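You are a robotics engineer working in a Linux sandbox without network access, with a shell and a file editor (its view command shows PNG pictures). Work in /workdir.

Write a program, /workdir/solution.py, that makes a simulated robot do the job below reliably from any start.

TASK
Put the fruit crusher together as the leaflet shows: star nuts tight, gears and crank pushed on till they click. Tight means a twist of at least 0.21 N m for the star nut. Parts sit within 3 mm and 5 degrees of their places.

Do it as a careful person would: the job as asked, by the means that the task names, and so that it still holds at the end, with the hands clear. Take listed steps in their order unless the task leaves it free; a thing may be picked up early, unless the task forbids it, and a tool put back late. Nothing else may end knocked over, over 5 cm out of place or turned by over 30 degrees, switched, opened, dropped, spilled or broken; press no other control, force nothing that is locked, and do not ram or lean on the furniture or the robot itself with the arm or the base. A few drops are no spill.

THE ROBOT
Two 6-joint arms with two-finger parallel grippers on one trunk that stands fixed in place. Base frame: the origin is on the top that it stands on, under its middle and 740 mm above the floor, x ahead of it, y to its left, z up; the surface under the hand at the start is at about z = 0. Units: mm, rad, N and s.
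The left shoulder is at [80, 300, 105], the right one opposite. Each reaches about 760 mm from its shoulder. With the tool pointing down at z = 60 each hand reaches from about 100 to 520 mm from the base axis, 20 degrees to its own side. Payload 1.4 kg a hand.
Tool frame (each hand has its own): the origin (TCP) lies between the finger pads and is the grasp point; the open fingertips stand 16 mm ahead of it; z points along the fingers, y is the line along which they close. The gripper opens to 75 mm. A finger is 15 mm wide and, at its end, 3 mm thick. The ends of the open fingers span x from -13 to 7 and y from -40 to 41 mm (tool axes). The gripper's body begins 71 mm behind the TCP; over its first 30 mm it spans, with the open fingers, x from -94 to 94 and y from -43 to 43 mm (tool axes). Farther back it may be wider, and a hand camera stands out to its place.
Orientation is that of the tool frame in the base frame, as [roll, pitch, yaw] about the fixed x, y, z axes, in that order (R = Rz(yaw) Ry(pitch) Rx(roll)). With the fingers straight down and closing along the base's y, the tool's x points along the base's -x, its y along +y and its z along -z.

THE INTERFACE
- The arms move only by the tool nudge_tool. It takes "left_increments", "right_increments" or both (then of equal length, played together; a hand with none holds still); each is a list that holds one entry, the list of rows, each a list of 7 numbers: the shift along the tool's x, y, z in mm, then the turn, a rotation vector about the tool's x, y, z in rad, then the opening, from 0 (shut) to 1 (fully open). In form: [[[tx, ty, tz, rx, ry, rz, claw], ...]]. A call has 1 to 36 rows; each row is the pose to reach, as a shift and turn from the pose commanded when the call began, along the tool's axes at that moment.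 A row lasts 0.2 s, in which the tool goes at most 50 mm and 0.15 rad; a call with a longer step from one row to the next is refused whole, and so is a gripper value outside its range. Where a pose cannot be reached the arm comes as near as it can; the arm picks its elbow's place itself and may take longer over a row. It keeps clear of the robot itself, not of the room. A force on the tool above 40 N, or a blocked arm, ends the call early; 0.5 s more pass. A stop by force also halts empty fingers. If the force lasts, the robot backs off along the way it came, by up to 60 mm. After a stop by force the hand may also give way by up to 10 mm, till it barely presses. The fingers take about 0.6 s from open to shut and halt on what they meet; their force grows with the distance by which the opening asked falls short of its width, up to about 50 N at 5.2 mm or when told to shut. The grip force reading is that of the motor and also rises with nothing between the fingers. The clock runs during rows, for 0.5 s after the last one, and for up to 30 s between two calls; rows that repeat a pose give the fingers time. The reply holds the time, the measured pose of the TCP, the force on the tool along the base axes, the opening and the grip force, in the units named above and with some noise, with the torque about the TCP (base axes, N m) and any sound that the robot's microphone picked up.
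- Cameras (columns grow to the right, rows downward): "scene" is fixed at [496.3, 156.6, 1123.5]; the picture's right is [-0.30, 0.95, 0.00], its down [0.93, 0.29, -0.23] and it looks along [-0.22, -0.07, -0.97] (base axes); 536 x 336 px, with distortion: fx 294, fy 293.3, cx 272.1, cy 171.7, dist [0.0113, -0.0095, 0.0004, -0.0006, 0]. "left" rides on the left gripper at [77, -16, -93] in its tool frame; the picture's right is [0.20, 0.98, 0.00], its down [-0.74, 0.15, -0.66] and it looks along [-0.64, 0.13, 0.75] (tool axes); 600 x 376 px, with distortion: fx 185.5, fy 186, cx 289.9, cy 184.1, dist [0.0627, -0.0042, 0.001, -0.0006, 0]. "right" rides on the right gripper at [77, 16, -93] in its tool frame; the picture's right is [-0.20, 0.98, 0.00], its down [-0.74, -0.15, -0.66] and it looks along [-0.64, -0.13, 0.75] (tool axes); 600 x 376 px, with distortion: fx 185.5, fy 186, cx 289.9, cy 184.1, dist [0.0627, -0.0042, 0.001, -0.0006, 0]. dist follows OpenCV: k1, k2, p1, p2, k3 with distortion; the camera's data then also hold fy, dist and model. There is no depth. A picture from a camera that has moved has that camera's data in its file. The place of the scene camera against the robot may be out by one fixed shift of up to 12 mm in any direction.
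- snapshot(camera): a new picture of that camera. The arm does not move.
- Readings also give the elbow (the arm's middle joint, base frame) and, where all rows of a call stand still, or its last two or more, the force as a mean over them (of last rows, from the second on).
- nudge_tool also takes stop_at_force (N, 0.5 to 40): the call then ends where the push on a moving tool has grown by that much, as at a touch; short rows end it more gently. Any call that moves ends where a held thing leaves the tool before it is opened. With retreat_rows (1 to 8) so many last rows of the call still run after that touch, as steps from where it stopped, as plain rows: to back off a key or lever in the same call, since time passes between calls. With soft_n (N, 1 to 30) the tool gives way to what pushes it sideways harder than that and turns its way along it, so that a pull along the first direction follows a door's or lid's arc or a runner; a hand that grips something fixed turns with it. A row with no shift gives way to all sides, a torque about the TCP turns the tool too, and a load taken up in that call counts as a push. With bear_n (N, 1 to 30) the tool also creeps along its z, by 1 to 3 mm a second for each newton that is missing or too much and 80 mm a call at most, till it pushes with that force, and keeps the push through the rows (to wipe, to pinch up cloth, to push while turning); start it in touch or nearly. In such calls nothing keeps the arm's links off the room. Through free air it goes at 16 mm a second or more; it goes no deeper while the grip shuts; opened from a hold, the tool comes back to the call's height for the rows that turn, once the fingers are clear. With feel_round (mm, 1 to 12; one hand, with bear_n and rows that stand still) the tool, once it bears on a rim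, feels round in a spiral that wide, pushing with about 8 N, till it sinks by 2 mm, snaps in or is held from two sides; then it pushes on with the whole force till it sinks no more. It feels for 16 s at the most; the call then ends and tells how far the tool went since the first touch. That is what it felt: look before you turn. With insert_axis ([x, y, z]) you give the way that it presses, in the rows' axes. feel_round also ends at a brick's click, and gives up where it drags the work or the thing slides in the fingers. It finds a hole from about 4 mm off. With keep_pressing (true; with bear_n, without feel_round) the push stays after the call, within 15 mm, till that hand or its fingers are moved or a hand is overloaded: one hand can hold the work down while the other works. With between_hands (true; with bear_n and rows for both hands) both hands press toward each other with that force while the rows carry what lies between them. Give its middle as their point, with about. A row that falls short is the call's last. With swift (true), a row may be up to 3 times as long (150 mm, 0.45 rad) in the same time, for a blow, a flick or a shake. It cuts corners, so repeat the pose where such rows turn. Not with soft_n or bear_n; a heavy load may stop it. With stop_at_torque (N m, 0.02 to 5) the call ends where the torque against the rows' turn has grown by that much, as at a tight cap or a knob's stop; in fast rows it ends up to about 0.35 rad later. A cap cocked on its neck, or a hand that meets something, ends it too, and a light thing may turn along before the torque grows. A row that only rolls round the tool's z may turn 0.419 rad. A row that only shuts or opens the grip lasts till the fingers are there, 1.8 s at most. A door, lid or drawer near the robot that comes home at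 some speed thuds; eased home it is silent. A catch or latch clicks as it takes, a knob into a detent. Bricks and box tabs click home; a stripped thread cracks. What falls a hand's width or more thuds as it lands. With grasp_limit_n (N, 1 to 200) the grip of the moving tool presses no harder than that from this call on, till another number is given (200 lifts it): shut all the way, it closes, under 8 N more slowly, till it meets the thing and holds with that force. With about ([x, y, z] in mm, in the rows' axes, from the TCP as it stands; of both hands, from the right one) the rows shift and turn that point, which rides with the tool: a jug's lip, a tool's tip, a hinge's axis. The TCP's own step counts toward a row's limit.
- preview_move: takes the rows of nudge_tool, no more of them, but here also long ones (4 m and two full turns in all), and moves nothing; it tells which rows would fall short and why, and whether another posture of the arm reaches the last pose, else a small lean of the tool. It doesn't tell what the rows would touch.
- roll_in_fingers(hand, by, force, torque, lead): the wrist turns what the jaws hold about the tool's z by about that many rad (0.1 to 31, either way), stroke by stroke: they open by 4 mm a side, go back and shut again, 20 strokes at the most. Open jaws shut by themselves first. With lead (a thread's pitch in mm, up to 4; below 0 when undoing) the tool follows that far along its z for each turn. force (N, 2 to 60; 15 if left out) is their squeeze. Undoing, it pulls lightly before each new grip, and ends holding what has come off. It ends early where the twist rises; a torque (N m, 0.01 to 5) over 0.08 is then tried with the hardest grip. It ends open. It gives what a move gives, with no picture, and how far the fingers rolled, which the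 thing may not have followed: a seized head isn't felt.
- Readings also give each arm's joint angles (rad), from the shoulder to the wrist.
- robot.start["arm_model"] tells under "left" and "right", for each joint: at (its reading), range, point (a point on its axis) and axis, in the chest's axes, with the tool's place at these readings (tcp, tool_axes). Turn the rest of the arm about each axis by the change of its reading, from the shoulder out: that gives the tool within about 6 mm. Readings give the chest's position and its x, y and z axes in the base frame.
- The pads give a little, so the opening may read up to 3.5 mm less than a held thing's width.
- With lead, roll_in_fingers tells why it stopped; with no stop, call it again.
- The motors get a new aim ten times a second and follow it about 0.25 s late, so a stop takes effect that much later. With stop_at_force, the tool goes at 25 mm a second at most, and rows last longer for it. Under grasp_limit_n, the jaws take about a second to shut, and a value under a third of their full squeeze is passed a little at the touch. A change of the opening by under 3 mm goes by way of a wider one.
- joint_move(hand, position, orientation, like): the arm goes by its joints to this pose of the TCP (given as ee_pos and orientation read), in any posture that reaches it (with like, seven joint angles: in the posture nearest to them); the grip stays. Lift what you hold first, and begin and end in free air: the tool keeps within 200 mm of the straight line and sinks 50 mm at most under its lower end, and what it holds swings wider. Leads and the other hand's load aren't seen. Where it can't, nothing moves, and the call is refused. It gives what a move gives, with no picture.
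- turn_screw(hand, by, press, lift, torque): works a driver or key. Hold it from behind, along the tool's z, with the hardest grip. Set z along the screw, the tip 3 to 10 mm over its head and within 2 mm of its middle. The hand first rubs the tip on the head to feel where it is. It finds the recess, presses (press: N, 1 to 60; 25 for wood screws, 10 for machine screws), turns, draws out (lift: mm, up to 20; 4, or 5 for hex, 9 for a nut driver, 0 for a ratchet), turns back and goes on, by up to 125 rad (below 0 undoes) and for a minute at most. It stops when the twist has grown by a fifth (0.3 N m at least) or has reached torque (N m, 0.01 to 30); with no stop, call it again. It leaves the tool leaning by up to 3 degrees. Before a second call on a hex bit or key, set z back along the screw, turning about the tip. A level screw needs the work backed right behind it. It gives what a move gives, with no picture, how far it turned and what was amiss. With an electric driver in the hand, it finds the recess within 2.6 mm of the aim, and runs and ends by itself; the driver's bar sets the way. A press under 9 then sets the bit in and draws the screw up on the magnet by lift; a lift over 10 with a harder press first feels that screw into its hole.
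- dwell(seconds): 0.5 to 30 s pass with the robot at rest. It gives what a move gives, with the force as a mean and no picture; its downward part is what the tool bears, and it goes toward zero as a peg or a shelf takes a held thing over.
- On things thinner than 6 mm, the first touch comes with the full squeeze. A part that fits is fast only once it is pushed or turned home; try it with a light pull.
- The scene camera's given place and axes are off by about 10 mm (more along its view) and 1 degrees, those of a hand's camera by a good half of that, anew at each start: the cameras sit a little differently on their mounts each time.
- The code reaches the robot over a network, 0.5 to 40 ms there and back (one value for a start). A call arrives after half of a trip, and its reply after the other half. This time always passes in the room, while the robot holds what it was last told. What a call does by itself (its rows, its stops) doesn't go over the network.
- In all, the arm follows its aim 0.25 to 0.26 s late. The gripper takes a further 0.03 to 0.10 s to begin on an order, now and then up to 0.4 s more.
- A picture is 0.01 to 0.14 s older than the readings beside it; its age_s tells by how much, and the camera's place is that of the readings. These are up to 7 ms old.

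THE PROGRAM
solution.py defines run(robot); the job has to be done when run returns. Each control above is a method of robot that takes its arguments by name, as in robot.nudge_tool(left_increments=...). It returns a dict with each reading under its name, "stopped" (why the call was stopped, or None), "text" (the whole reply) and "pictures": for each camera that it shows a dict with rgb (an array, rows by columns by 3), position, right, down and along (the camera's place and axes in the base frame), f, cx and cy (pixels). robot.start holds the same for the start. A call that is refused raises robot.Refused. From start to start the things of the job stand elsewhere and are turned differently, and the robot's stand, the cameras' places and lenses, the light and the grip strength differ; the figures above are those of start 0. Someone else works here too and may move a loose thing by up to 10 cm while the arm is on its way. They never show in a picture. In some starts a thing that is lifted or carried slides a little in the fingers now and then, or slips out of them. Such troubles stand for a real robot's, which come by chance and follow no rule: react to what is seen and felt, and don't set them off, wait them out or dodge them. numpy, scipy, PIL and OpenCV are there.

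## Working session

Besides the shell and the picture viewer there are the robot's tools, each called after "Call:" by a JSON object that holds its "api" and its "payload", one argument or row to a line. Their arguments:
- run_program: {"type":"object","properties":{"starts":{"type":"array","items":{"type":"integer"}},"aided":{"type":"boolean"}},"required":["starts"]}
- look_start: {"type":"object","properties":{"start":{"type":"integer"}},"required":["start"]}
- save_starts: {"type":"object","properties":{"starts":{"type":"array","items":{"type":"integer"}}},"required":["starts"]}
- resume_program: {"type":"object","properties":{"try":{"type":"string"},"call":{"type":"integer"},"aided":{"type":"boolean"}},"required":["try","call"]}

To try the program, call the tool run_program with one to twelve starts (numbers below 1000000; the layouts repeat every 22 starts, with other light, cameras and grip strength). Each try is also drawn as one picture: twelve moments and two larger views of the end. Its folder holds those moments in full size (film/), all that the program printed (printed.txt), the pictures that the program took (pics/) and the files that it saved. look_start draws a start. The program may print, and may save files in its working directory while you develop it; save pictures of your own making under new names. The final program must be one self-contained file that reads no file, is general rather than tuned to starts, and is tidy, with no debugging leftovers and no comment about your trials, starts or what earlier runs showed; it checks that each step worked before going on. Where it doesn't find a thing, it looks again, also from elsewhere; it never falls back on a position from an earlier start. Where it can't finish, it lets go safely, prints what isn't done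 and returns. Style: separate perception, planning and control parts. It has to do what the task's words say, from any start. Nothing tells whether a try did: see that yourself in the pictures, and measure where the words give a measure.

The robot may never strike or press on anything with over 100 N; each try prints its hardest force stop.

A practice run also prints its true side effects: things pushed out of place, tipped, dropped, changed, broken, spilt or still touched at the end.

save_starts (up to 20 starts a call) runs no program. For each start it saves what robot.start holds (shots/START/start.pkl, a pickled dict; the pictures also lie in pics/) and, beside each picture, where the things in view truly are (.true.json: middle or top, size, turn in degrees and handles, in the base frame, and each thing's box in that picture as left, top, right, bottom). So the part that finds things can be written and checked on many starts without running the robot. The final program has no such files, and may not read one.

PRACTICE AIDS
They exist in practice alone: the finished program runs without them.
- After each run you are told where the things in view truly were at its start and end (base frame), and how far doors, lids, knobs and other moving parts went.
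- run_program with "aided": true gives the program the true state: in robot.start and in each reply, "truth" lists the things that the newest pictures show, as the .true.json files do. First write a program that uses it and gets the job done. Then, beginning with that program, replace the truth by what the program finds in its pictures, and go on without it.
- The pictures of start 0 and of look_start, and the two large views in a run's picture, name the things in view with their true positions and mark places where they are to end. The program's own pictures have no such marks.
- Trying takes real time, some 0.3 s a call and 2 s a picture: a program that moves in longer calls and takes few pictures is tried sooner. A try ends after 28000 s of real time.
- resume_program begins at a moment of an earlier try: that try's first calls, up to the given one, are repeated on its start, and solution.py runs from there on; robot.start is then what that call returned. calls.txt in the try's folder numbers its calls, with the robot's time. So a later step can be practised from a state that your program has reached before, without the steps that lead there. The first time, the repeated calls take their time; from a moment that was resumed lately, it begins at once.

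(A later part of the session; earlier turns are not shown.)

```bash
cd /workdir; cat src/d_kinds.py src/e_kinematics.py src/g_world.py
```

```text
# ======================================================================
# The kinds of parts: how each may lie, and how it may be held
# ======================================================================

PAD = np.array([(5.8, 0, 16), (-3.6, 0, 16), (-17.3, 0, 4), (-31.7, 0, -12), (5.8, 0, -12)])
PAD_MIDDLE = np.array([-4, 0, 5])


@dataclass
class Grip:
    """The tool's pose in a part's axes; only some grips are fit for mounting the part.

    leeway is by how much the hand may seem to graze things with it.
    """
    tool: np.ndarray
    width: float
    cost: float
    mounts: bool
    leeway: float = 0.0


def grid(xs, ys, zs):
    return np.stack(np.meshgrid(xs, ys, zs, indexing="ij"), -1).reshape(-1, 3).astype(float)


def pinches(patch, across, width, down, degrees, fences=(), mounts=True, cost=0.0):
    """Grips that close along across and cover the patch as well as the fences allow.

    The fingers come along down, turned about across by each of the degrees. A fence (n, d) keeps them at n.p >= d.
    """
    middle, offsets = patch.mean(0), grid(np.arange(-18, 6), 0, np.arange(-6, 19))
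    grips = []
    for sign, angle in itertools.product(SIGNS, degrees):
        axes = turn(unit(across) * angle * DEG) @ axes_pose(down, np.cross(sign * np.asarray(across), down))
        x, _, z = np.moveaxis((patch - middle) @ axes[:3, :3] + offsets[:, None], -1, 0)
        inside = np.min([5.8 - x, 16 - z, 0.66 * (x + 3.6) + 0.75 * (16 - z), z + 12], axis=0)
        misses = 1 - np.clip(inside / 2.5, 0, 1).mean(1) + 0.004 * np.linalg.norm(offsets - PAD_MIDDLE, axis=1)
        corners = middle + (PAD - offsets[:, None]) @ axes[:3, :3].T
        for normal, least in fences:
            misses[(corners @ normal).min(1) < least] = 9
        best = misses.argmin()
        if misses[best] < 0.7:
            grips.append(Grip(moved(axes, middle) @ shift(*-offsets[best]), width, cost + 4 * misses[best], mounts))
    return grips


def wall_pinches(rim, outward, slope, depth, places):
    """Grips on a thin wall that leans outward by slope, at places along its rim."""
    along, down = np.cross(Z, outward), -unit(Z + math.tan(slope) * outward)
    patch = rim + grid((-6, 0, 6), np.linspace(2, depth, 4), 0)[:, :2] @ np.array([along, down])
    return [grip for place in places
            for grip in pinches(patch + place * along, np.cross(down, along), 2.5, down, range(-30, 31, 15),
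                                [(-down, -down @ rim - depth - 5)], cost=abs(place) / 60)]


@dataclass(eq=False)
class Kind:
    """What is known of a thing beforehand. The first of its rests is the one that it is put down in."""
    name: str
    shape: Shape
    tint: str = None
    symmetry: int = 1
    rests: tuple = (np.eye(4),)
    grips: list = ()
    weight: float = 0.3
    teeter: float = 0.0

    @property
    def small(self):
        return self.shape.radius < 40

    @property
    def height(self):
        """How high the thing may stand."""
        return max(np.ptp(apply(rest, self.shape.corners)[:, 2]) for rest in self.rests)

    @property
    def patch_area(self):
        """The least and the most of the ground that the thing's tint may cover in a picture."""
        x, y, z = np.sort(self.shape.high - self.shape.low)
        return (0.1 if self.tint in ("grey", "red") else 0.2) * y * z, 3.5 * (x + y) * z

    @property
    def patch_offset(self):
        """How far that patch's middle may lie from the thing's."""
        return max((0.8 if self.tint == "grey" else 0.45) * self.shape.radius, 9)

    @property
    def round(self):
        return self.symmetry > 12

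    @property
    def symmetries(self):
        return rot_z(np.arange(self.symmetry) * 2 * PI / self.symmetry)

    def angle_between(self, a, b):
        """By how much two poses of the thing are turned against each other, but for its symmetry."""
        return math.acos(min((np.trace(a[:3, :3].T @ (b @ self.symmetries)[:, :3, :3], axis1=1, axis2=2).max() - 1) / 2, 1))

    def standing(self, rotation, x, y, z):
        """The pose with this rotation in which the thing's middle is over x, y and its foot at z."""
        middle, foot = apply(rotation, self.shape.middle), apply(rotation, self.shape.corners)[:, 2].min()
        return moved(rotation, (x - middle[0], y - middle[1], z - foot))

    def at_rest(self, placed, z):
        """The pose in which the thing comes to rest when it is let go on a level surface."""
        ups = placed[:3, :3] @ np.array([(rest @ s)[2, :3] for rest in self.rests for s in self.symmetries]).T
        rotation = turn(turn_onto(ups[:, ups[2].argmax()], Z)) @ pose(placed[:3, :3])
        return self.standing(rotation, *apply(placed, self.shape.middle)[:2], z)


def steps(first, last):
    return np.arange(first, last + 1, 7.5)


def bearing_kind():
    faces, flanges = grid(0, (-8, 8), (16, 21, 26, 31)), grid((-7.5, 7.5), 0, (8, 14, 20, 26))
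    grips = (pinches(faces, X, 17.2, -Z, steps(-45, 45), [(Z, 4)])
             + pinches(grid(0, (-8, 8), (8, 14, 20, 26)), X, 17.2, -Z, steps(-90, -30), [(Z, 3), (Y, -10.5)], cost=0.3)
             + pinches(flanges + 6 * Z, Y, 26.2, -Z, steps(-30, 30), [(Z, 5)], mounts=False)
             + pinches(flanges, Y, 26.2, -Z, steps(30, 90), [(Z, 3), (X, -6.3)], mounts=False))
    return Kind("bearing", bearing_shape(), "brass", 2, (np.eye(4), rot_y(PI / 2), rot_x(PI / 2), rot_x(PI)),
                grips, 0.6, 14 * DEG)


def roller_kind(tint, end):
    grips = [grip for depth in (2.5, 5.5)
             for grip in pinches(grid(0, (-depth, depth), (-2, 3, 8)), X, 39.6, -Y, range(-45, 46, 15),
                                 [(Y, -depth - 5)], cost=1.5 / depth)]
    return Kind(tint + " roller", roller_shape(tint, end), tint, 36, (rot_x(PI / 2),), grips, 2.0)


def nut_kind():
    knob = grid(0, (-2, 2), (13, 16, 19, 22))
    grips = (pinches(knob, X, NUT_WIDTH, -Z, steps(-45, 45), [(Z, 4)])
             + pinches(knob, X, NUT_WIDTH, -Z, range(-45, 46, 15), [(Z, 14.5)])
             + pinches(knob, X, NUT_WIDTH, -Z, steps(-90, -30), [(Z, 2.5), (Y, -11)], mounts=False)
             + pinches(knob, X, NUT_WIDTH, -Z, steps(-150, -90), [(-Z, -20.5), (Y, -11)], mounts=False))
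    return Kind("star nut", nut_shape(), "black", 6, (np.eye(4), rot_x(92 * DEG), rot_x(69 * DEG), rot_x(PI)),
                grips, 0.3, 20 * DEG)


def gear_kind(tint):
    grips = pinches(grid(0, (-2, 2), (11, 13, 15, 17, 19)), X, 22, -Z, steps(0, 60), [(Z, 9.3)])
    return Kind(tint + " gear", gear_shape(tint), tint, 24, (np.eye(4), rot_x(PI)), grips, 0.2)


def crank_kind():
    grips = pinches(grid((-2, 2), 0, (7, 10, 13, 16)), Y, 20, -Z, steps(-75, 0), [(Z, 2.5)])
    for sign in SIGNS:
        grips += pinches(grid(58, (-2, 2), (36, 42, 48, 54)), X, 19, -Z, sign * steps(30, 90),
                         [(Z, 26), (-sign * Y, -7.3)], mounts=False)
    return Kind("crank", crank_shape(), "red", 1, (rot_y(14 * DEG), rot_x(PI / 2), rot_x(-PI / 2)),
                grips, 0.5, 14 * DEG)


BOARD = Kind("board", board_shape())
FRAME = Kind("frame", frame_shape(), "green", 2)
DISH = Kind("pulp dish", dish_shape(), "white", 2, weight=0.8,
            grips=wall_pinches(np.array([63.7, 0, 36]), X, 4.5 * DEG, 9, (-15, 0, 15)))
HOPPER = Kind("hopper", hopper_shape(), "grey", 2, weight=2.5,
              grips=wall_pinches(np.array([55, 0, 68]), X, 16.9 * DEG, 19, (0,))
              + wall_pinches(np.array([0, 67, 68]), Y, 18.6 * DEG, 19, (0,)))
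BEARING, NUT, CRANK = bearing_kind(), nut_kind(), crank_kind()
WHITE_ROLLER, BLACK_ROLLER = roller_kind("white", LONG_END), roller_kind("black", SHORT_END)
WHITE_GEAR, BLACK_GEAR = gear_kind("white"), gear_kind("black")


@dataclass(eq=False)
class Seat:
    """Where a part belongs, in the frame's axes; it gets there from travel away, along -outward."""
    name: str
    kind: Kind
    local: np.ndarray
    outward: np.ndarray
    travel: float
    part: object = None
    done: bool = False

    @property
    def clicks(self):
        return self.outward[1] > 0.5

    def nearest(self, local):
        """Of the poses in which the part sits, the one that is nearest to this."""
        error = inverse(self.local) @ local
        period = 2 * PI / (3600 if self.kind.round or self.kind in (NUT, CRANK) else self.kind.symmetry)
        return self.local @ rot_z(round(yaw_of(error[:3, 0]) / period) * period)

    def holds(self, local):
        distance, angle = difference(self.nearest(local), local)
        return distance < 3 and angle < 5 * DEG


def leaflet():
    """The seats, in the leaflet's order."""
    level = rot_x(-PI / 2)
    seats = [Seat("pulp dish", DISH, shift(z=7), Z, WALL_TOP - 7)]
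    seats += [Seat("bearing", BEARING, shift(x * SLOT_X, y * WALL_MIDDLE, SLOT_FLOOR) @ rot_z(PI / 2),
                   Z, WALL_TOP - SLOT_FLOOR) for y in SIGNS for x in SIGNS]
    seats += [Seat(kind.name, kind, shift(x * SLOT_X, 0, AXLE_HEIGHT) @ level, Z, 40)
              for x, kind in ((1, WHITE_ROLLER), (-1, BLACK_ROLLER))]
    seats += [Seat("hopper", HOPPER, shift(z=WALL_TOP), Z, STUD_TOP - WALL_TOP)]
    seats += [Seat("star nut", NUT, shift(x * STUD_X, 0, WALL_TOP + PLATE), Z, STUD_TOP - WALL_TOP - PLATE)
              for x in (-1, 1)]
    seats += [Seat(kind.name, kind, shift(x * SLOT_X, COLLAR, AXLE_HEIGHT) @ level, Y, end - COLLAR)
              for x, kind, end in ((1, WHITE_GEAR, LONG_END), (-1, BLACK_GEAR, SHORT_END))]
    return seats + [Seat("crank", CRANK, shift(SLOT_X, COLLAR + 20, AXLE_HEIGHT) @ level @ rot_z(PI / 2),
                         Y, LONG_END - COLLAR - 20)]
# ======================================================================
# The arms' kinematics
# ======================================================================

SIDES = {"left": 1.0, "right": -1.0}
JOINT_LOW = np.array([-2.583, -1.536, 0.035, -1.536, 0.035, -2.059])
JOINT_HIGH = np.array([3.019, 2.059, 3.054, 1.536, 3.107, 2.059])
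UPPER_ARM, FOREARM, WRIST = np.array([0, 0, 264.0]), np.array([-60, 0, 245.0]), np.array([0, 0, 74.0])
SHOULDER_OUT, TOOL_OUT = 20.0, np.array([44, 0, 166.3])
LINK_MASSES = ((1, (0, 0, 132), 1.24), (2, (-50, 0, 125), 0.85), (3, (-40, 0, 50), 0.46),
               (4, (0, 0, 0), 0.35), (5, (5, 0, 75), 0.75))
LINK_BALLS = ((1, (0, 0, 130)), (1, (0, 0, 200)), (1, (0, 0, 264)), (2, (-45, 0, 60)), (2, (-55, 0, 120)),
              (2, (-60, 0, 180)), (2, (-60, 0, 245)), (3, (-40, 0, 70)), (4, (0, 0, 0)))
LINK_RADIUS = 42.0
PARKED = np.array([-0.5, -0.3, 1.6, 1.3, PI / 2, 0])


def arm_foot(side):
    return np.array([60, 300 * side, 105.0])


def link_poses(side, q):
    """The six links' poses for joint angles q, or for each of a stack of them."""
    q = np.asarray(q)
    steps = ((arm_foot(side), rot_z(-side * q[..., 0])), (SHOULDER_OUT * X, rot_y(q[..., 1])),
             (UPPER_ARM, rot_y(q[..., 2])), (FOREARM, rot_y(q[..., 3])),
             (WRIST, rot_x(-side * (q[..., 4] - PI / 2))), (0, rot_z(-side * q[..., 5])))
    return list(itertools.accumulate((moved(rotation, offset) for offset, rotation in steps), np.matmul))


def forward(side, q):
    return link_poses(side, q)[5] @ shift(*TOOL_OUT)


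def joint_screws(side, q):
    """Each joint's motion as a twist about the origin, in a column."""
    links = link_poses(side, q)
    axes = np.array([link[:3, :3] @ axis for link, axis in zip(links, (-side * Z, Y, Y, Y, -side * X, -side * Z))])
    return np.hstack([np.cross([link[:3, 3] for link in links], axes), axes]).T


def tool_jacobian(side, q):
    """The TCP's shift and turn for each joint's motion, in a column."""
    return adjoint(shift(*-forward(side, q)[:3, 3])) @ joint_screws(side, q)


def gravity_torques(side, q):
    """What the arm's weight does at each joint, in N m."""
    links, screws, torques = link_poses(side, q), joint_screws(side, q), np.zeros(6)
    for link, middle, mass in LINK_MASSES:
        x, y, _ = apply(links[link], middle)
        torques[:link + 1] += (9.81e-3 * mass * np.array([0, 0, -1, -y, x, 0]) @ screws)[:link + 1]
    return torques


def backward(side, tool):
    """The joint angles for a tool pose, or for a stack of them; NaN where the arm is too short."""
    wrist = tool[..., :3, 3] - tool[..., :3, :3] @ TOOL_OUT - arm_foot(side)
    swing = np.arctan2(wrist[..., 1], wrist[..., 0])
    rest = rot_z(-swing) @ tool
    pitch = wrap(np.arctan2(rest[..., 0, 2], rest[..., 2, 2]) - 2.1) + 2.1
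    rest = rot_y(-pitch) @ rest
    yaw = np.arctan2(-rest[..., 1, 2], rest[..., 2, 2])
    rest = rot_x(-yaw) @ rest
    roll = np.arctan2(rest[..., 1, 0], rest[..., 0, 0])
    out = np.hypot(wrist[..., 0], wrist[..., 1]) - SHOULDER_OUT - WRIST[2] * np.sin(pitch)
    up = wrist[..., 2] - WRIST[2] * np.cos(pitch)
    upper, fore = norm(UPPER_ARM), norm(FOREARM)
    cosine = (out ** 2 + up ** 2 - upper ** 2 - fore ** 2) / (2 * upper * fore)
    bend = np.arccos(np.where(np.abs(cosine) <= 1, cosine, np.nan))
    shoulder = np.arctan2(out, up) - np.arctan2(fore * np.sin(bend), upper + fore * np.cos(bend))
    elbow = bend + math.atan2(-FOREARM[0], FOREARM[2])
    return np.stack([-side * swing, shoulder, elbow, pitch - shoulder - elbow, PI / 2 - side * yaw, -side * roll], -1)


WORK_LOW = np.maximum(JOINT_LOW, [-2.2, -1.2, 0.55, -9, 0.2, -9])
WORK_HIGH = np.minimum(JOINT_HIGH, [1.9, 9, 2.75, 9, 2.95, 9])


def joint_room(q):
    """How far the joints are from the ends of their useful ranges; below zero if out of reach."""
    return np.nan_to_num(np.minimum(q - WORK_LOW, WORK_HIGH - q).min(-1), nan=-9.0)


def camera_mount(side):
    along = np.array([-0.6428, 0.1332 * side, 0.7544])
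    return axes_pose(along, (0.2029 * side, 0.9792, 0), (77.4, -16 * side, -94))


# ======================================================================
# The world as the robot believes it to be
# ======================================================================

WORK_AREA = ((80, 560), (-620, 700))


def about_middle(shape, room_pose, covariance):
    """The covariance of a shape's twist, from one in the room's axes about its middle."""
    a = adjoint(shift(*shape.middle) @ pose(room_pose[:3, :3].T))
    return a @ covariance @ a.T


class Thing(Body):
    def __init__(self, belief, kind):
        super().__init__(belief, None, np.eye(4), np.zeros((6, 6)))
        self.kind, self.shape, self.known = kind, kind.shape, False

    @property
    def middle(self):
        return apply(self.pose, self.shape.middle)

    def put(self, parent, room_pose, covariance):
        """The covariance is given in the room's axes."""
        super().put(parent, room_pose, about_middle(self.shape, room_pose, covariance))
        self.known = True

    def forget(self):
        """The thing's pose is kept only as the place where it was last seen."""
        self.put(None, self.pose, np.zeros((6, 6)))
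        self.known = False

    def overlaps(self, other):
        if norm(self.middle - other.middle) > self.shape.radius + other.shape.radius:
            return False
        small, large = sorted((self, other), key=lambda thing: thing.shape.radius)
        points = apply(inverse(large.pose) @ small.pose, small.shape.skin(small.shape.radius / 8))
        return large.shape.outside_by(points).min() < -2.5 or norm(self.middle - other.middle) < small.shape.radius / 2

    def about_middle(self, covariance):
        """The covariance of the thing's twist, from one in the room's axes."""
        return about_middle(self.shape, self.pose, covariance)

    def about_parent(self, covariance):
        """The covariance of the thing's twist, from one in its parent's axes."""
        a = adjoint(inverse(self.local))
        return a @ covariance @ a.T


class Hand(Linkage):
    """An arm with its gripper."""

    def __init__(self, belief, chest, name):
        super().__init__(belief, chest, SIDES[name])
        self.name, self.camera_shape = name, camera_shape(SIDES[name])
        self.gap, self.held, self.grip, self.gripped_gap = FULL_GAP, None, None, 0.0

    def fingers(self, tool, gap):
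        return [(finger, tool @ shift(y=sign * gap / 2)) for finger, sign in zip(FINGERS, SIGNS)]

    @property
    def has_lost_part(self):
        return bool(self.held) and self.gap < 0.4 * self.gripped_gap

    def bodies(self, motors=None):
        """The shapes of the whole arm, each with its pose, as it stands or at other joint angles."""
        motors = self.motors if motors is None else motors
        tool, links = self.tool_at(motors), self.links_at(motors)
        return (self.fingers(tool, self.gap) + [(PALM, tool), (self.camera_shape, tool)]
                + [(shape, links[k]) for k, shape in LINK_SHAPES.items()])


class World:
    def __init__(self):
        self.belief = Belief()
        chest = Body(self.belief, None, shift(z=105) @ rot_y(-1 * DEG), spread((5, 4, 3.5), (0.6, 1.0, 1.8)))
        self.hands = [Hand(self.belief, chest, name) for name in SIDES]
        self.things = []
        self.board, self.frame = self.add(BOARD), self.add(FRAME)
        self.board.local = shift(330, 0, BOARD_TOP)

    def add(self, kind):
        self.things.append(Thing(self.belief, kind))
        return self.things[-1]

    @property
    def unseen_height(self):
        """How high the things may stand whose places are not known."""
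        return max((BOARD_TOP + thing.kind.height for thing in self.things if not thing.known), default=0.0)

    def bodies(self, but=None):
        """The shapes of the known things on the board, each with its pose."""
        return [(thing.shape, thing.pose) for thing in self.things if thing.known and thing not in (but, self.board)]

    def other(self, hand):
        return self.hands[hand is self.hands[0]]

    def holder(self, thing):
        return next((hand for hand in self.hands if hand.held is thing), None)

    def beyond_board(self, point):
        """How far a point lies beyond the board's nearest edge, and the way out over that edge."""
        local = apply(inverse(self.board.pose), point)[:2]
        beyond = np.abs(local) - self.board.shape.high[:2]
        return beyond.max(), self.board.pose[:3, beyond.argmax()] * np.sign(local[beyond.argmax()])

    def ground(self, point):
        return BOARD_TOP if not self.board.known or self.beyond_board(point)[0] < 0 else 0.0

    def has_room(self, thing):
        """Whether a thing stays out of the known ones."""
        return not any(thing.overlaps(other) for other in self.things if other.known and other is not self.board)
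```

```bash
cd /workdir; cat src/f_belief.py src/h_pictures.py
```

```text
# ======================================================================
# Belief: one Kalman filter over the robot's errors and the things' poses
# ======================================================================

def spread(millimetres, degrees):
    """The covariance of a twist, from standard deviations along and about the three axes."""
    return np.diag(np.r_[np.broadcast_to(millimetres, 3), np.broadcast_to(degrees, 3) * DEG] ** 2)


def in_axes_of(t, covariance):
    """Re-expresses the covariance of a twist in the axes of t, about the same point."""
    a = adjoint(pose(t[:3, :3].T))
    return a @ covariance @ a.T


class Belief:
    def __init__(self):
        self.covariance, self.unknowns = np.zeros((0, 0)), []

    def add(self, unknown, covariance):
        unknown.index = slice(len(self.covariance), len(self.covariance) + 6)
        self.unknowns.append(unknown)
        self.covariance = np.pad(self.covariance, (0, 6))
        self.loosen(unknown, covariance)

    def loosen(self, unknown, covariance, keep=1.0):
        """Keeps that share of the unknown's error and adds a new error to it."""
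        self.covariance[unknown.index] *= keep
        self.covariance[:, unknown.index] *= keep
        self.covariance[unknown.index, unknown.index] += covariance

    def keep_first(self, count):
        """Forgets the unknowns that were added after so many."""
        self.unknowns, self.covariance = self.unknowns[:count], self.covariance[:6 * count, :6 * count].copy()

    def covariance_of(self, jacobian):
        return jacobian @ self.covariance @ jacobian.T

    def fuse(self, jacobian, information, pull):
        """Takes in a measurement of jacobian @ errors; pull() is information @ (measured - believed)."""
        shared = self.covariance @ jacobian.T
        gain = shared @ np.linalg.inv(np.eye(6) + information @ jacobian @ shared)
        self.covariance -= gain @ information @ shared.T
        self.covariance = (self.covariance + self.covariance.T) / 2
        done = np.zeros(len(gain))
        for _ in range(2):
            correction = gain @ (pull() + information @ jacobian @ done) - done
            done += correction
            for unknown in self.unknowns:
                unknown.correct(correction[unknown.index])


class Offsets:
    """One error for each joint of an arm."""

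    def __init__(self, belief, deviations):
        self.values = np.zeros(6)
        belief.add(self, np.diag(np.square(deviations)))

    def correct(self, change):
        self.values = self.values + change


class Body:
    """A pose on a parent (None is the room), known up to a small twist in its own axes."""

    def __init__(self, belief, parent, local, covariance):
        self.belief, self.parent, self.local = belief, parent, local
        belief.add(self, covariance)

    @property
    def pose(self):
        return self.parent.pose @ self.local if self.parent else self.local

    def correct(self, change):
        self.local = self.local @ from_twist(change)

    def jacobian(self):
        """How the body moves in the room with each of the belief's errors."""
        jacobian = self.parent.jacobian() if self.parent else np.zeros((6, len(self.belief.covariance)))
        jacobian[:, self.index] += adjoint(self.pose)
        return jacobian

    def jacobian_from(self, other):
        """How the body moves against another one, in its own axes."""
        return adjoint(inverse(self.pose)) @ (self.jacobian() - other.jacobian())

    def frozen(self):
        """A body that stays where this one is now, and shares its present error."""
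        jacobian = adjoint(inverse(self.pose)) @ self.jacobian()
        shared = jacobian @ self.belief.covariance
        twin = Body(self.belief, None, self.pose, shared @ jacobian.T)
        self.belief.covariance[twin.index, :-6], self.belief.covariance[:-6, twin.index] = shared, shared.T
        return twin

    def put(self, parent, room_pose, covariance):
        """Forgets the earlier pose."""
        self.parent, self.local = parent, inverse(parent.pose) @ room_pose if parent else room_pose
        self.belief.loosen(self, covariance, keep=0.0)


class Linkage:
    """Where an arm truly is, from the angles that its motors read."""

    SAG = np.array([0, 0.9, 1.0, 6.5, 22, 0]) * 1e-3
    PLAY = np.array([2.8, 0.5, 0.4, 0.4, 1.0, 1.3]) * 1e-3
    WOBBLE = np.array([1.5, 1.2, 1.2, 2.0, 2.0, 2.0]) * 1e-3

    def __init__(self, belief, chest, side):
        self.belief, self.side = belief, side
        self.foot = Body(belief, chest, inverse(chest.local) @ shift(*arm_foot(side)), spread(1.2, 0.15))
        self.offsets = Offsets(belief, np.array([14, 14, 14, 55, 28, 38]) * 1e-3)
        self.wobble = Offsets(belief, self.WOBBLE)
        self.motors, self.bend = None, np.zeros(6)
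        self.tool = Body(belief, self, shift(0.5, 0, 1.5), spread(0.8, 0.15))
        self.camera = Body(belief, self.tool, camera_mount(side), spread((4, 4, 6.5), 0.5))

    def read(self, motors, direction):
        """New motor angles; direction is the way each joint is being pulled, from -1 to 1."""
        if self.motors is not None:
            travel = np.abs(motors - self.motors).max()
            keep = math.exp(-travel / 0.5) * (0.95 if travel > 0.003 else 1.0)
            self.wobble.values = self.wobble.values * keep
            self.belief.loosen(self.wobble, np.diag(self.WOBBLE ** 2) * (1 - keep ** 2), keep)
        self.motors = motors
        self.bend = self.SAG * gravity_torques(self.side, motors) - self.PLAY * direction

    @property
    def errors(self):
        return self.offsets.values + self.wobble.values + self.bend

    @property
    def base(self):
        return self.foot.pose @ shift(*-arm_foot(self.side))

    @property
    def pose(self):
        return self.base @ forward(self.side, self.motors + self.errors)

    def jacobian(self):
        jacobian = self.foot.jacobian()
        screws = adjoint(self.base) @ joint_screws(self.side, self.motors + self.errors)
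        jacobian[:, self.offsets.index] += screws
        jacobian[:, self.wobble.index] += screws
        return jacobian

    def room(self, motors):
        """How far the joints are from the ends of their useful ranges, both as they are read and truly."""
        return np.minimum(joint_room(motors), joint_room(motors + self.errors) + 0.02)

    def eased(self, tool):
        """The tool's pose, leaned about the TCP by as much as the wrist needs to reach it."""
        for _ in range(4):
            motors = self.motors_for(tool)
            excess = motors[3] + max(self.errors[3] - 0.02, 0) - JOINT_HIGH[3] + 0.03
            if excess > 0:
                tool = turned(tool, -1.3 * excess * self.links_at(motors)[3][:3, 1], tool[:3, 3])
        return tool

    def links_at(self, motors):
        base = self.base
        return [base @ link for link in link_poses(self.side, motors + self.errors)]

    def tool_at(self, motors):
        return self.base @ forward(self.side, motors + self.errors) @ self.tool.local

    def motors_for(self, tool):
        return backward(self.side, inverse(self.base) @ tool @ inverse(self.tool.local)) - self.errors


# ======================================================================
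# Perception I: pictures, and fitting a shape's edges to a picture
# ======================================================================

POOR_FIT, GOOD_FIT, LIKELY_FIT, SURE_FIT = 0.27, 0.36, 0.46, 0.5


def soft_step(x):
    return 1 / (1 + np.exp(-np.clip(x, -20, 20)))


def tint_likeness(colours, board_colour, tint):
    """How much each colour looks like the tint, from 0 to 1, in the light that falls on the board."""
    logs = np.log((np.maximum(colours, 0) + 4) / (board_colour + 4).astype(np.float32))
    light, red, blue = logs[..., 1], logs[..., 0] - logs[..., 1], logs[..., 2] - logs[..., 1]
    if tint == "board":
        return soft_step((light + 0.2) / 0.12)
    if tint == "brass":
        return soft_step((0.5 * red - blue - 0.38) / 0.07)
    if tint == "red":
        return soft_step((red + 0.5 * blue - 0.33) / 0.06)
    green = soft_step((-red - 0.35 * blue - 0.14) / 0.035)
    if tint == "green":
        return green
    if tint == "black":
        dark = soft_step((-light - 1.0 + 1.5 * np.clip(blue - red, 0, 0.35)) / 0.12)
        return dark * (1 - green) * soft_step((0.3 - red) / 0.05) * soft_step((blue + 0.4) / 0.07)
    neutral = soft_step((blue - red - 0.18) / 0.04) * (1 - green)
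    return neutral * soft_step((light + (0.65 if tint == "white" else 1.2)) / 0.13)


class Picture:
    """An image with its lens; covers are the robot's parts, in the camera's axes."""

    def __init__(self, shot, camera):
        self.image = cv2.GaussianBlur(shot["rgb"].astype(np.float32), (0, 0), 0.6)
        self.size = np.array(self.image.shape[1::-1])
        self.focal = np.array([shot["f"], shot.get("fy", shot["f"])])
        self.centre = np.array([shot["cx"], shot["cy"]])
        self.distortion = np.array(shot.get("dist", np.zeros(5)))
        self.camera, self.covers, self.board_colour = camera, [], None

    @property
    def pose(self):
        return self.camera.pose

    def evidence_round(self, point, radius):
        pixels = self.project(apply(inverse(self.pose), point + radius * grid(SIGNS, SIGNS, (-0.5, 0.5))))
        return Evidence(self, pixels.min(0) - 6, pixels.max(0) + 6)

    def project(self, points):
        """The pixels of points that are given in the camera's axes."""
        depth = np.maximum(points[..., 2], 1e-3)
        x, y = points[..., 0] / depth, points[..., 1] / depth
        k1, k2, p1, p2, _ = self.distortion
        r2 = np.minimum(x * x + y * y, 6)
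        gain = 1 + k1 * r2 + k2 * r2 * r2
        return np.stack([x * gain + 2 * p1 * x * y + p2 * (r2 + 2 * x * x),
                         y * gain + p1 * (r2 + 2 * y * y) + 2 * p2 * x * y], -1) * self.focal + self.centre

    def in_sight(self, points, covers, margin=1.0):
        """Which of the points, given in the camera's axes, are in the image and behind no cover."""
        pixels = self.project(points)
        seen = (points[:, 2] > 20) & (pixels > 3).all(1) & (pixels < self.size - 4).all(1)
        for shape, placed in covers:
            if seen.any():
                back = inverse(placed)
                seen[seen] = ~shape.hides(back[:3, 3], apply(back, points[seen]), margin)
        return seen

    def colours(self, pixels):
        """The colours at a two-dimensional array of pixels."""
        return cv2.remap(self.image, pixels.astype(np.float32), None, cv2.INTER_CUBIC, borderMode=cv2.BORDER_REPLICATE)

    def likeness(self, colours, tint):
        return tint_likeness(colours, self.board_colour, tint)


class Evidence:
    """Maps of the edges and tints in a part of a picture, to score many placings of a contour at once."""

    def __init__(self, picture, low, high):
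        self.picture, self.low = picture, np.clip(low, 0, picture.size - 4).astype(int)
        high = np.clip(high, self.low + 4, picture.size).astype(int)
        self.crop, self.maps = picture.image[self.low[1]:high[1], self.low[0]:high[0]], {}
        dx, dy = (cv2.Sobel(self.crop, cv2.CV_32F, *order, scale=1 / 8) for order in ((1, 0), (0, 1)))
        xx, xy, yy = (cv2.transform(product, np.ones((1, 3))) for product in (dx * dx, dx * dy, dy * dy))
        slopes = [np.sqrt(np.maximum(c * c * xx + 2 * c * s * xy + s * s * yy, 0))
                  for c, s, _ in (map(float, heading(k * PI / 6)) for k in range(6))]
        self.layers = {None: [slope / (slope + 10) for slope in slopes]}

    def read(self, tint, blur, layer, pixels):
        """Values from a blurred map of a tint, or with no tint from those of the edges' six directions."""
        if tint not in self.layers:
            self.layers[tint] = [self.picture.likeness(self.crop, tint)]
        if (tint, blur) not in self.maps:
            self.maps[tint, blur] = np.array([np.pad(cv2.GaussianBlur(values, (0, 0), blur), 1)
                                              for values in self.layers[tint]])
        at = np.clip(pixels + (1.5 - self.low).astype(np.float32), 0, np.float32(self.crop.shape[1::-1]) + 1)
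        return self.maps[tint, blur][layer, at[..., 1].astype(np.int32), at[..., 0].astype(np.int32)]

    def scores(self, contour, pixels, blur):
        """How well the contour fits with its points at each of these sets of pixels."""
        pixels, weights = pixels.astype(np.float32), (contour.weights / contour.weights.sum()).astype(np.float32)
        layer = np.round(np.arctan2(contour.normals[:, 1], contour.normals[:, 0]) / (PI / 6)).astype(int) % 6
        scores = self.read(None, blur, layer, pixels) @ weights
        for tint in set(contour.edges.tints[contour.rim]):
            rim = contour.rim & (contour.edges.tints == tint)
            step = ((0.8 + 0.6 * blur) * contour.normals[rim]).astype(np.float32)
            inside, outside = (self.read(TINTS[tint], blur, 0, pixels[:, rim] + k * step) for k in (-1, 1))
            scores += 0.7 * (inside - outside) @ weights[rim]
        return scores


class Contour:
    """The edges that a shape would show in a picture, and how they move with a twist of the shape."""

    def __init__(self, picture, shape, placed, covers, most=350):
        eye = inverse(placed)[:3, 3]
        edges, outline = shape.edges_seen_from(eye)
        seen = picture.in_sight(apply(placed, edges.points), covers)
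        self.share = edges.lengths[seen].sum() / max(edges.lengths.sum(), 1e-6)
        stride = max(int(math.ceil(seen.sum() / most)), 1)
        index = np.flatnonzero(seen)[::stride]
        self.picture, self.edges, outline = picture, edges[index], outline[index]
        self.outward = unit(self.edges.normals.sum(1))
        self.move_to(placed)
        rays = self.edges.points - eye
        beside = unit(np.cross(rays, self.edges.directions))
        beside *= np.sign((beside * self.outward).sum(1))[:, None]
        passing = rays + beside * np.linalg.norm(rays, axis=1, keepdims=True) * 2 / picture.focal[0]
        self.rim = outline & (self.edges.tints > 0) & ~shape.hides(eye, eye + 3 * passing, 0.0)
        self.outward = np.where(outline[:, None], beside, self.outward)
        self.move_to(placed)
        self.length = stride * self.lengths.sum()
        self.weights = np.minimum(stride * self.lengths, 6) * self.edges.crispness * np.where(outline, 1, 0.6)

    def move_to(self, placed):
        points = self.edges.points
        self.pixels = self.picture.project(apply(placed, points))
        shifted = self.picture.project(apply(placed, points + 0.05 * np.eye(3)[:, None]))
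        by_shift = np.moveaxis(shifted - self.pixels, 0, -1) / 0.05
        self.jacobian = np.concatenate([by_shift, np.cross(points[:, None], by_shift)], -1)
        along = np.einsum("nij,nj->ni", by_shift, self.edges.directions)
        self.lengths = np.linalg.norm(along, axis=1) * self.edges.lengths
        normals = unit(np.c_[-along[:, 1], along[:, 0]])
        self.normals = normals * np.where(np.einsum("ni,nij,nj->n", normals, by_shift, self.outward) < 0, -1, 1)[:, None]
        self.slopes = np.einsum("ni,nij->nj", self.normals, self.jacobian)

    def likeness(self, colours):
        """For colours that are sampled across each edge, how much they look like its tint."""
        result = np.zeros(colours.shape[:2], np.float32)
        for tint in set(self.edges.tints[self.rim]):
            rows = self.rim & (self.edges.tints == tint)
            result[rows] = self.picture.likeness(colours[rows], TINTS[tint])
        return result

    def nearest_edges(self, reach):
        """For each point the way to the likeliest edge along its normal, that edge's clarity, and the tint's fall."""
        steps = np.arange(-math.ceil(2 * reach) - 2.5, math.ceil(2 * reach) + 2.6, 0.5)
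        across = self.pixels[:, None] + self.normals[:, None] * steps[:, None]
        along = np.c_[self.normals[:, 1], -self.normals[:, 0]][:, None]
        colours = sum(self.picture.colours(across + k * along) for k in (-1, 0, 1)) / 3
        slope = np.linalg.norm(colours[:, 2:] - colours[:, :-2], axis=2)[:, 1:-1]
        likeness = self.likeness(colours)
        fall = likeness[:, :-6] - likeness[:, 6:]
        before, here, after, steps = slope[:, :-2], slope[:, 1:-1], slope[:, 2:], steps[3:-3]
        appeal = np.sqrt(here) * np.exp(-0.5 * (steps / (1.5 * reach)) ** 2) * (1 + 1.5 * np.clip(fall, -0.4, 1))
        appeal[(here < before) | (here <= after) | (here < 2.5)] = 0
        rows, best = np.arange(len(appeal)), appeal.argmax(1)
        a, b, c = before[rows, best], here[rows, best], after[rows, best]
        found = appeal[rows, best] > 0
        ways = np.where(found, steps[best] + 0.25 * (a - c) / np.minimum(a - 2 * b + c, -1e-6), 0)
        return ways, found * b / (b + 6), fall[:, len(steps) // 2]

    def search(self, covariance, rng):
        """The twist, within the covariance, that lays the edges best on the picture."""
        wander, prior = self.wander(covariance), np.linalg.inv(covariance)
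        evidence = Evidence(self.picture, self.pixels.min(0) - 3 * wander - 8, self.pixels.max(0) + 3 * wander + 8)
        mean, scatter = np.zeros(6), covariance
        for blur in np.geomspace(np.clip(wander / 2.5, 1, 4), 0.7, 3 if wander < 4 else 6):
            twists = rng.multivariate_normal(mean, scatter, 400 if wander < 4 else 900, method="cholesky")
            twists[0] = mean
            pixels = (twists @ self.jacobian.reshape(-1, 6).T).reshape(len(twists), -1, 2) + self.pixels
            scores = evidence.scores(self, pixels, blur) - 0.002 * ((twists @ prior) * twists).sum(1)
            elite = twists[np.argsort(-scores)[:25]]
            mean, scatter = elite[:6].mean(0), 1.3 * np.cov(elite.T) + 1e-4 * covariance
        return mean

    def wander(self, covariance):
        """By how many pixels the edges may be off."""
        return math.sqrt(np.percentile(((self.slopes @ covariance) * self.slopes).sum(1), 85))


@dataclass
class Sighting:
    """A shape's pose in a camera's axes, with what the picture tells about it and how well it fits."""
    placed: np.ndarray
    information: np.ndarray = field(default_factory=lambda: np.zeros((6, 6)))
    pull: np.ndarray = field(default_factory=lambda: np.zeros(6))
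    edges: float = 0.0
    tint: float = 0.0
    share: float = 0.0
    length: float = 0.0

    @property
    def score(self):
        return 0.7 * self.edges + 0.3 * self.tint

    @property
    def seen(self):
        return self.score > GOOD_FIT and self.length > 40

    @property
    def absent(self):
        """Enough of the shape should show, and does not."""
        return self.score < POOR_FIT and self.length > 100


def measure_edges(contour, reach):
    """The ways to the picture's edges, and the weight of each in a least-squares fit."""
    ways, clarity, _ = contour.nearest_edges(reach)
    return ways, clarity * contour.weights / (6 * (0.25 * reach + 0.1) ** 2)


def robust(weights, residuals, reach):
    return weights / (1 + (residuals / (0.7 * reach)) ** 2) ** 2


def judge(contour, placed):
    """The sighting of a shape at the pose that its contour is in."""
    ways, clarity, fall = contour.nearest_edges(0.7)
    weights = robust(clarity * contour.weights / (6 * 0.28 ** 2), ways, 0.7)
    hits = np.minimum(1.6 * clarity, 1) * np.exp(-0.5 * (ways / 0.6) ** 2)
    edges = np.average(hits, weights=contour.weights)
    rim = contour.rim & (contour.weights > 0)
    tint = np.average(fall[rim], weights=contour.weights[rim]) if rim.sum() > 4 else edges
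    return Sighting(placed, (contour.slopes.T * weights) @ contour.slopes, contour.slopes.T @ (weights * ways),
                    edges, tint, contour.share, contour.length)


def fit_shape(picture, shape, expected, covariance, covers, rng):
    """Finds the shape near its expected pose in the camera's axes; covariance is that of a twist of it."""
    contour = Contour(picture, shape, expected, covers, most=130)
    if len(contour.pixels) < 12:
        return Sighting(expected, share=contour.share)
    placed, prior = expected, np.linalg.inv(covariance)
    if contour.wander(covariance) > 1.0:
        placed = expected @ from_twist(contour.search(covariance, rng))
    contour = Contour(picture, shape, placed, covers)
    for count, reach in enumerate((2.0, 1.5, 1.0, 0.8, 0.7)):
        if len(contour.pixels) < 12:
            return Sighting(expected, share=contour.share)
        ways, weights = measure_edges(contour, reach)
        strayed, step = to_twist(inverse(expected) @ placed), np.zeros(6)
        for _ in range(4):
            weighted = contour.slopes.T * robust(weights, ways - contour.slopes @ step, reach)
            step = np.linalg.solve(weighted @ contour.slopes + prior, weighted @ ways - prior @ strayed)
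        placed = placed @ from_twist(step)
        if count == 1:
            contour = Contour(picture, shape, placed, covers)
        else:
            contour.move_to(placed)
    return judge(contour, placed)
```

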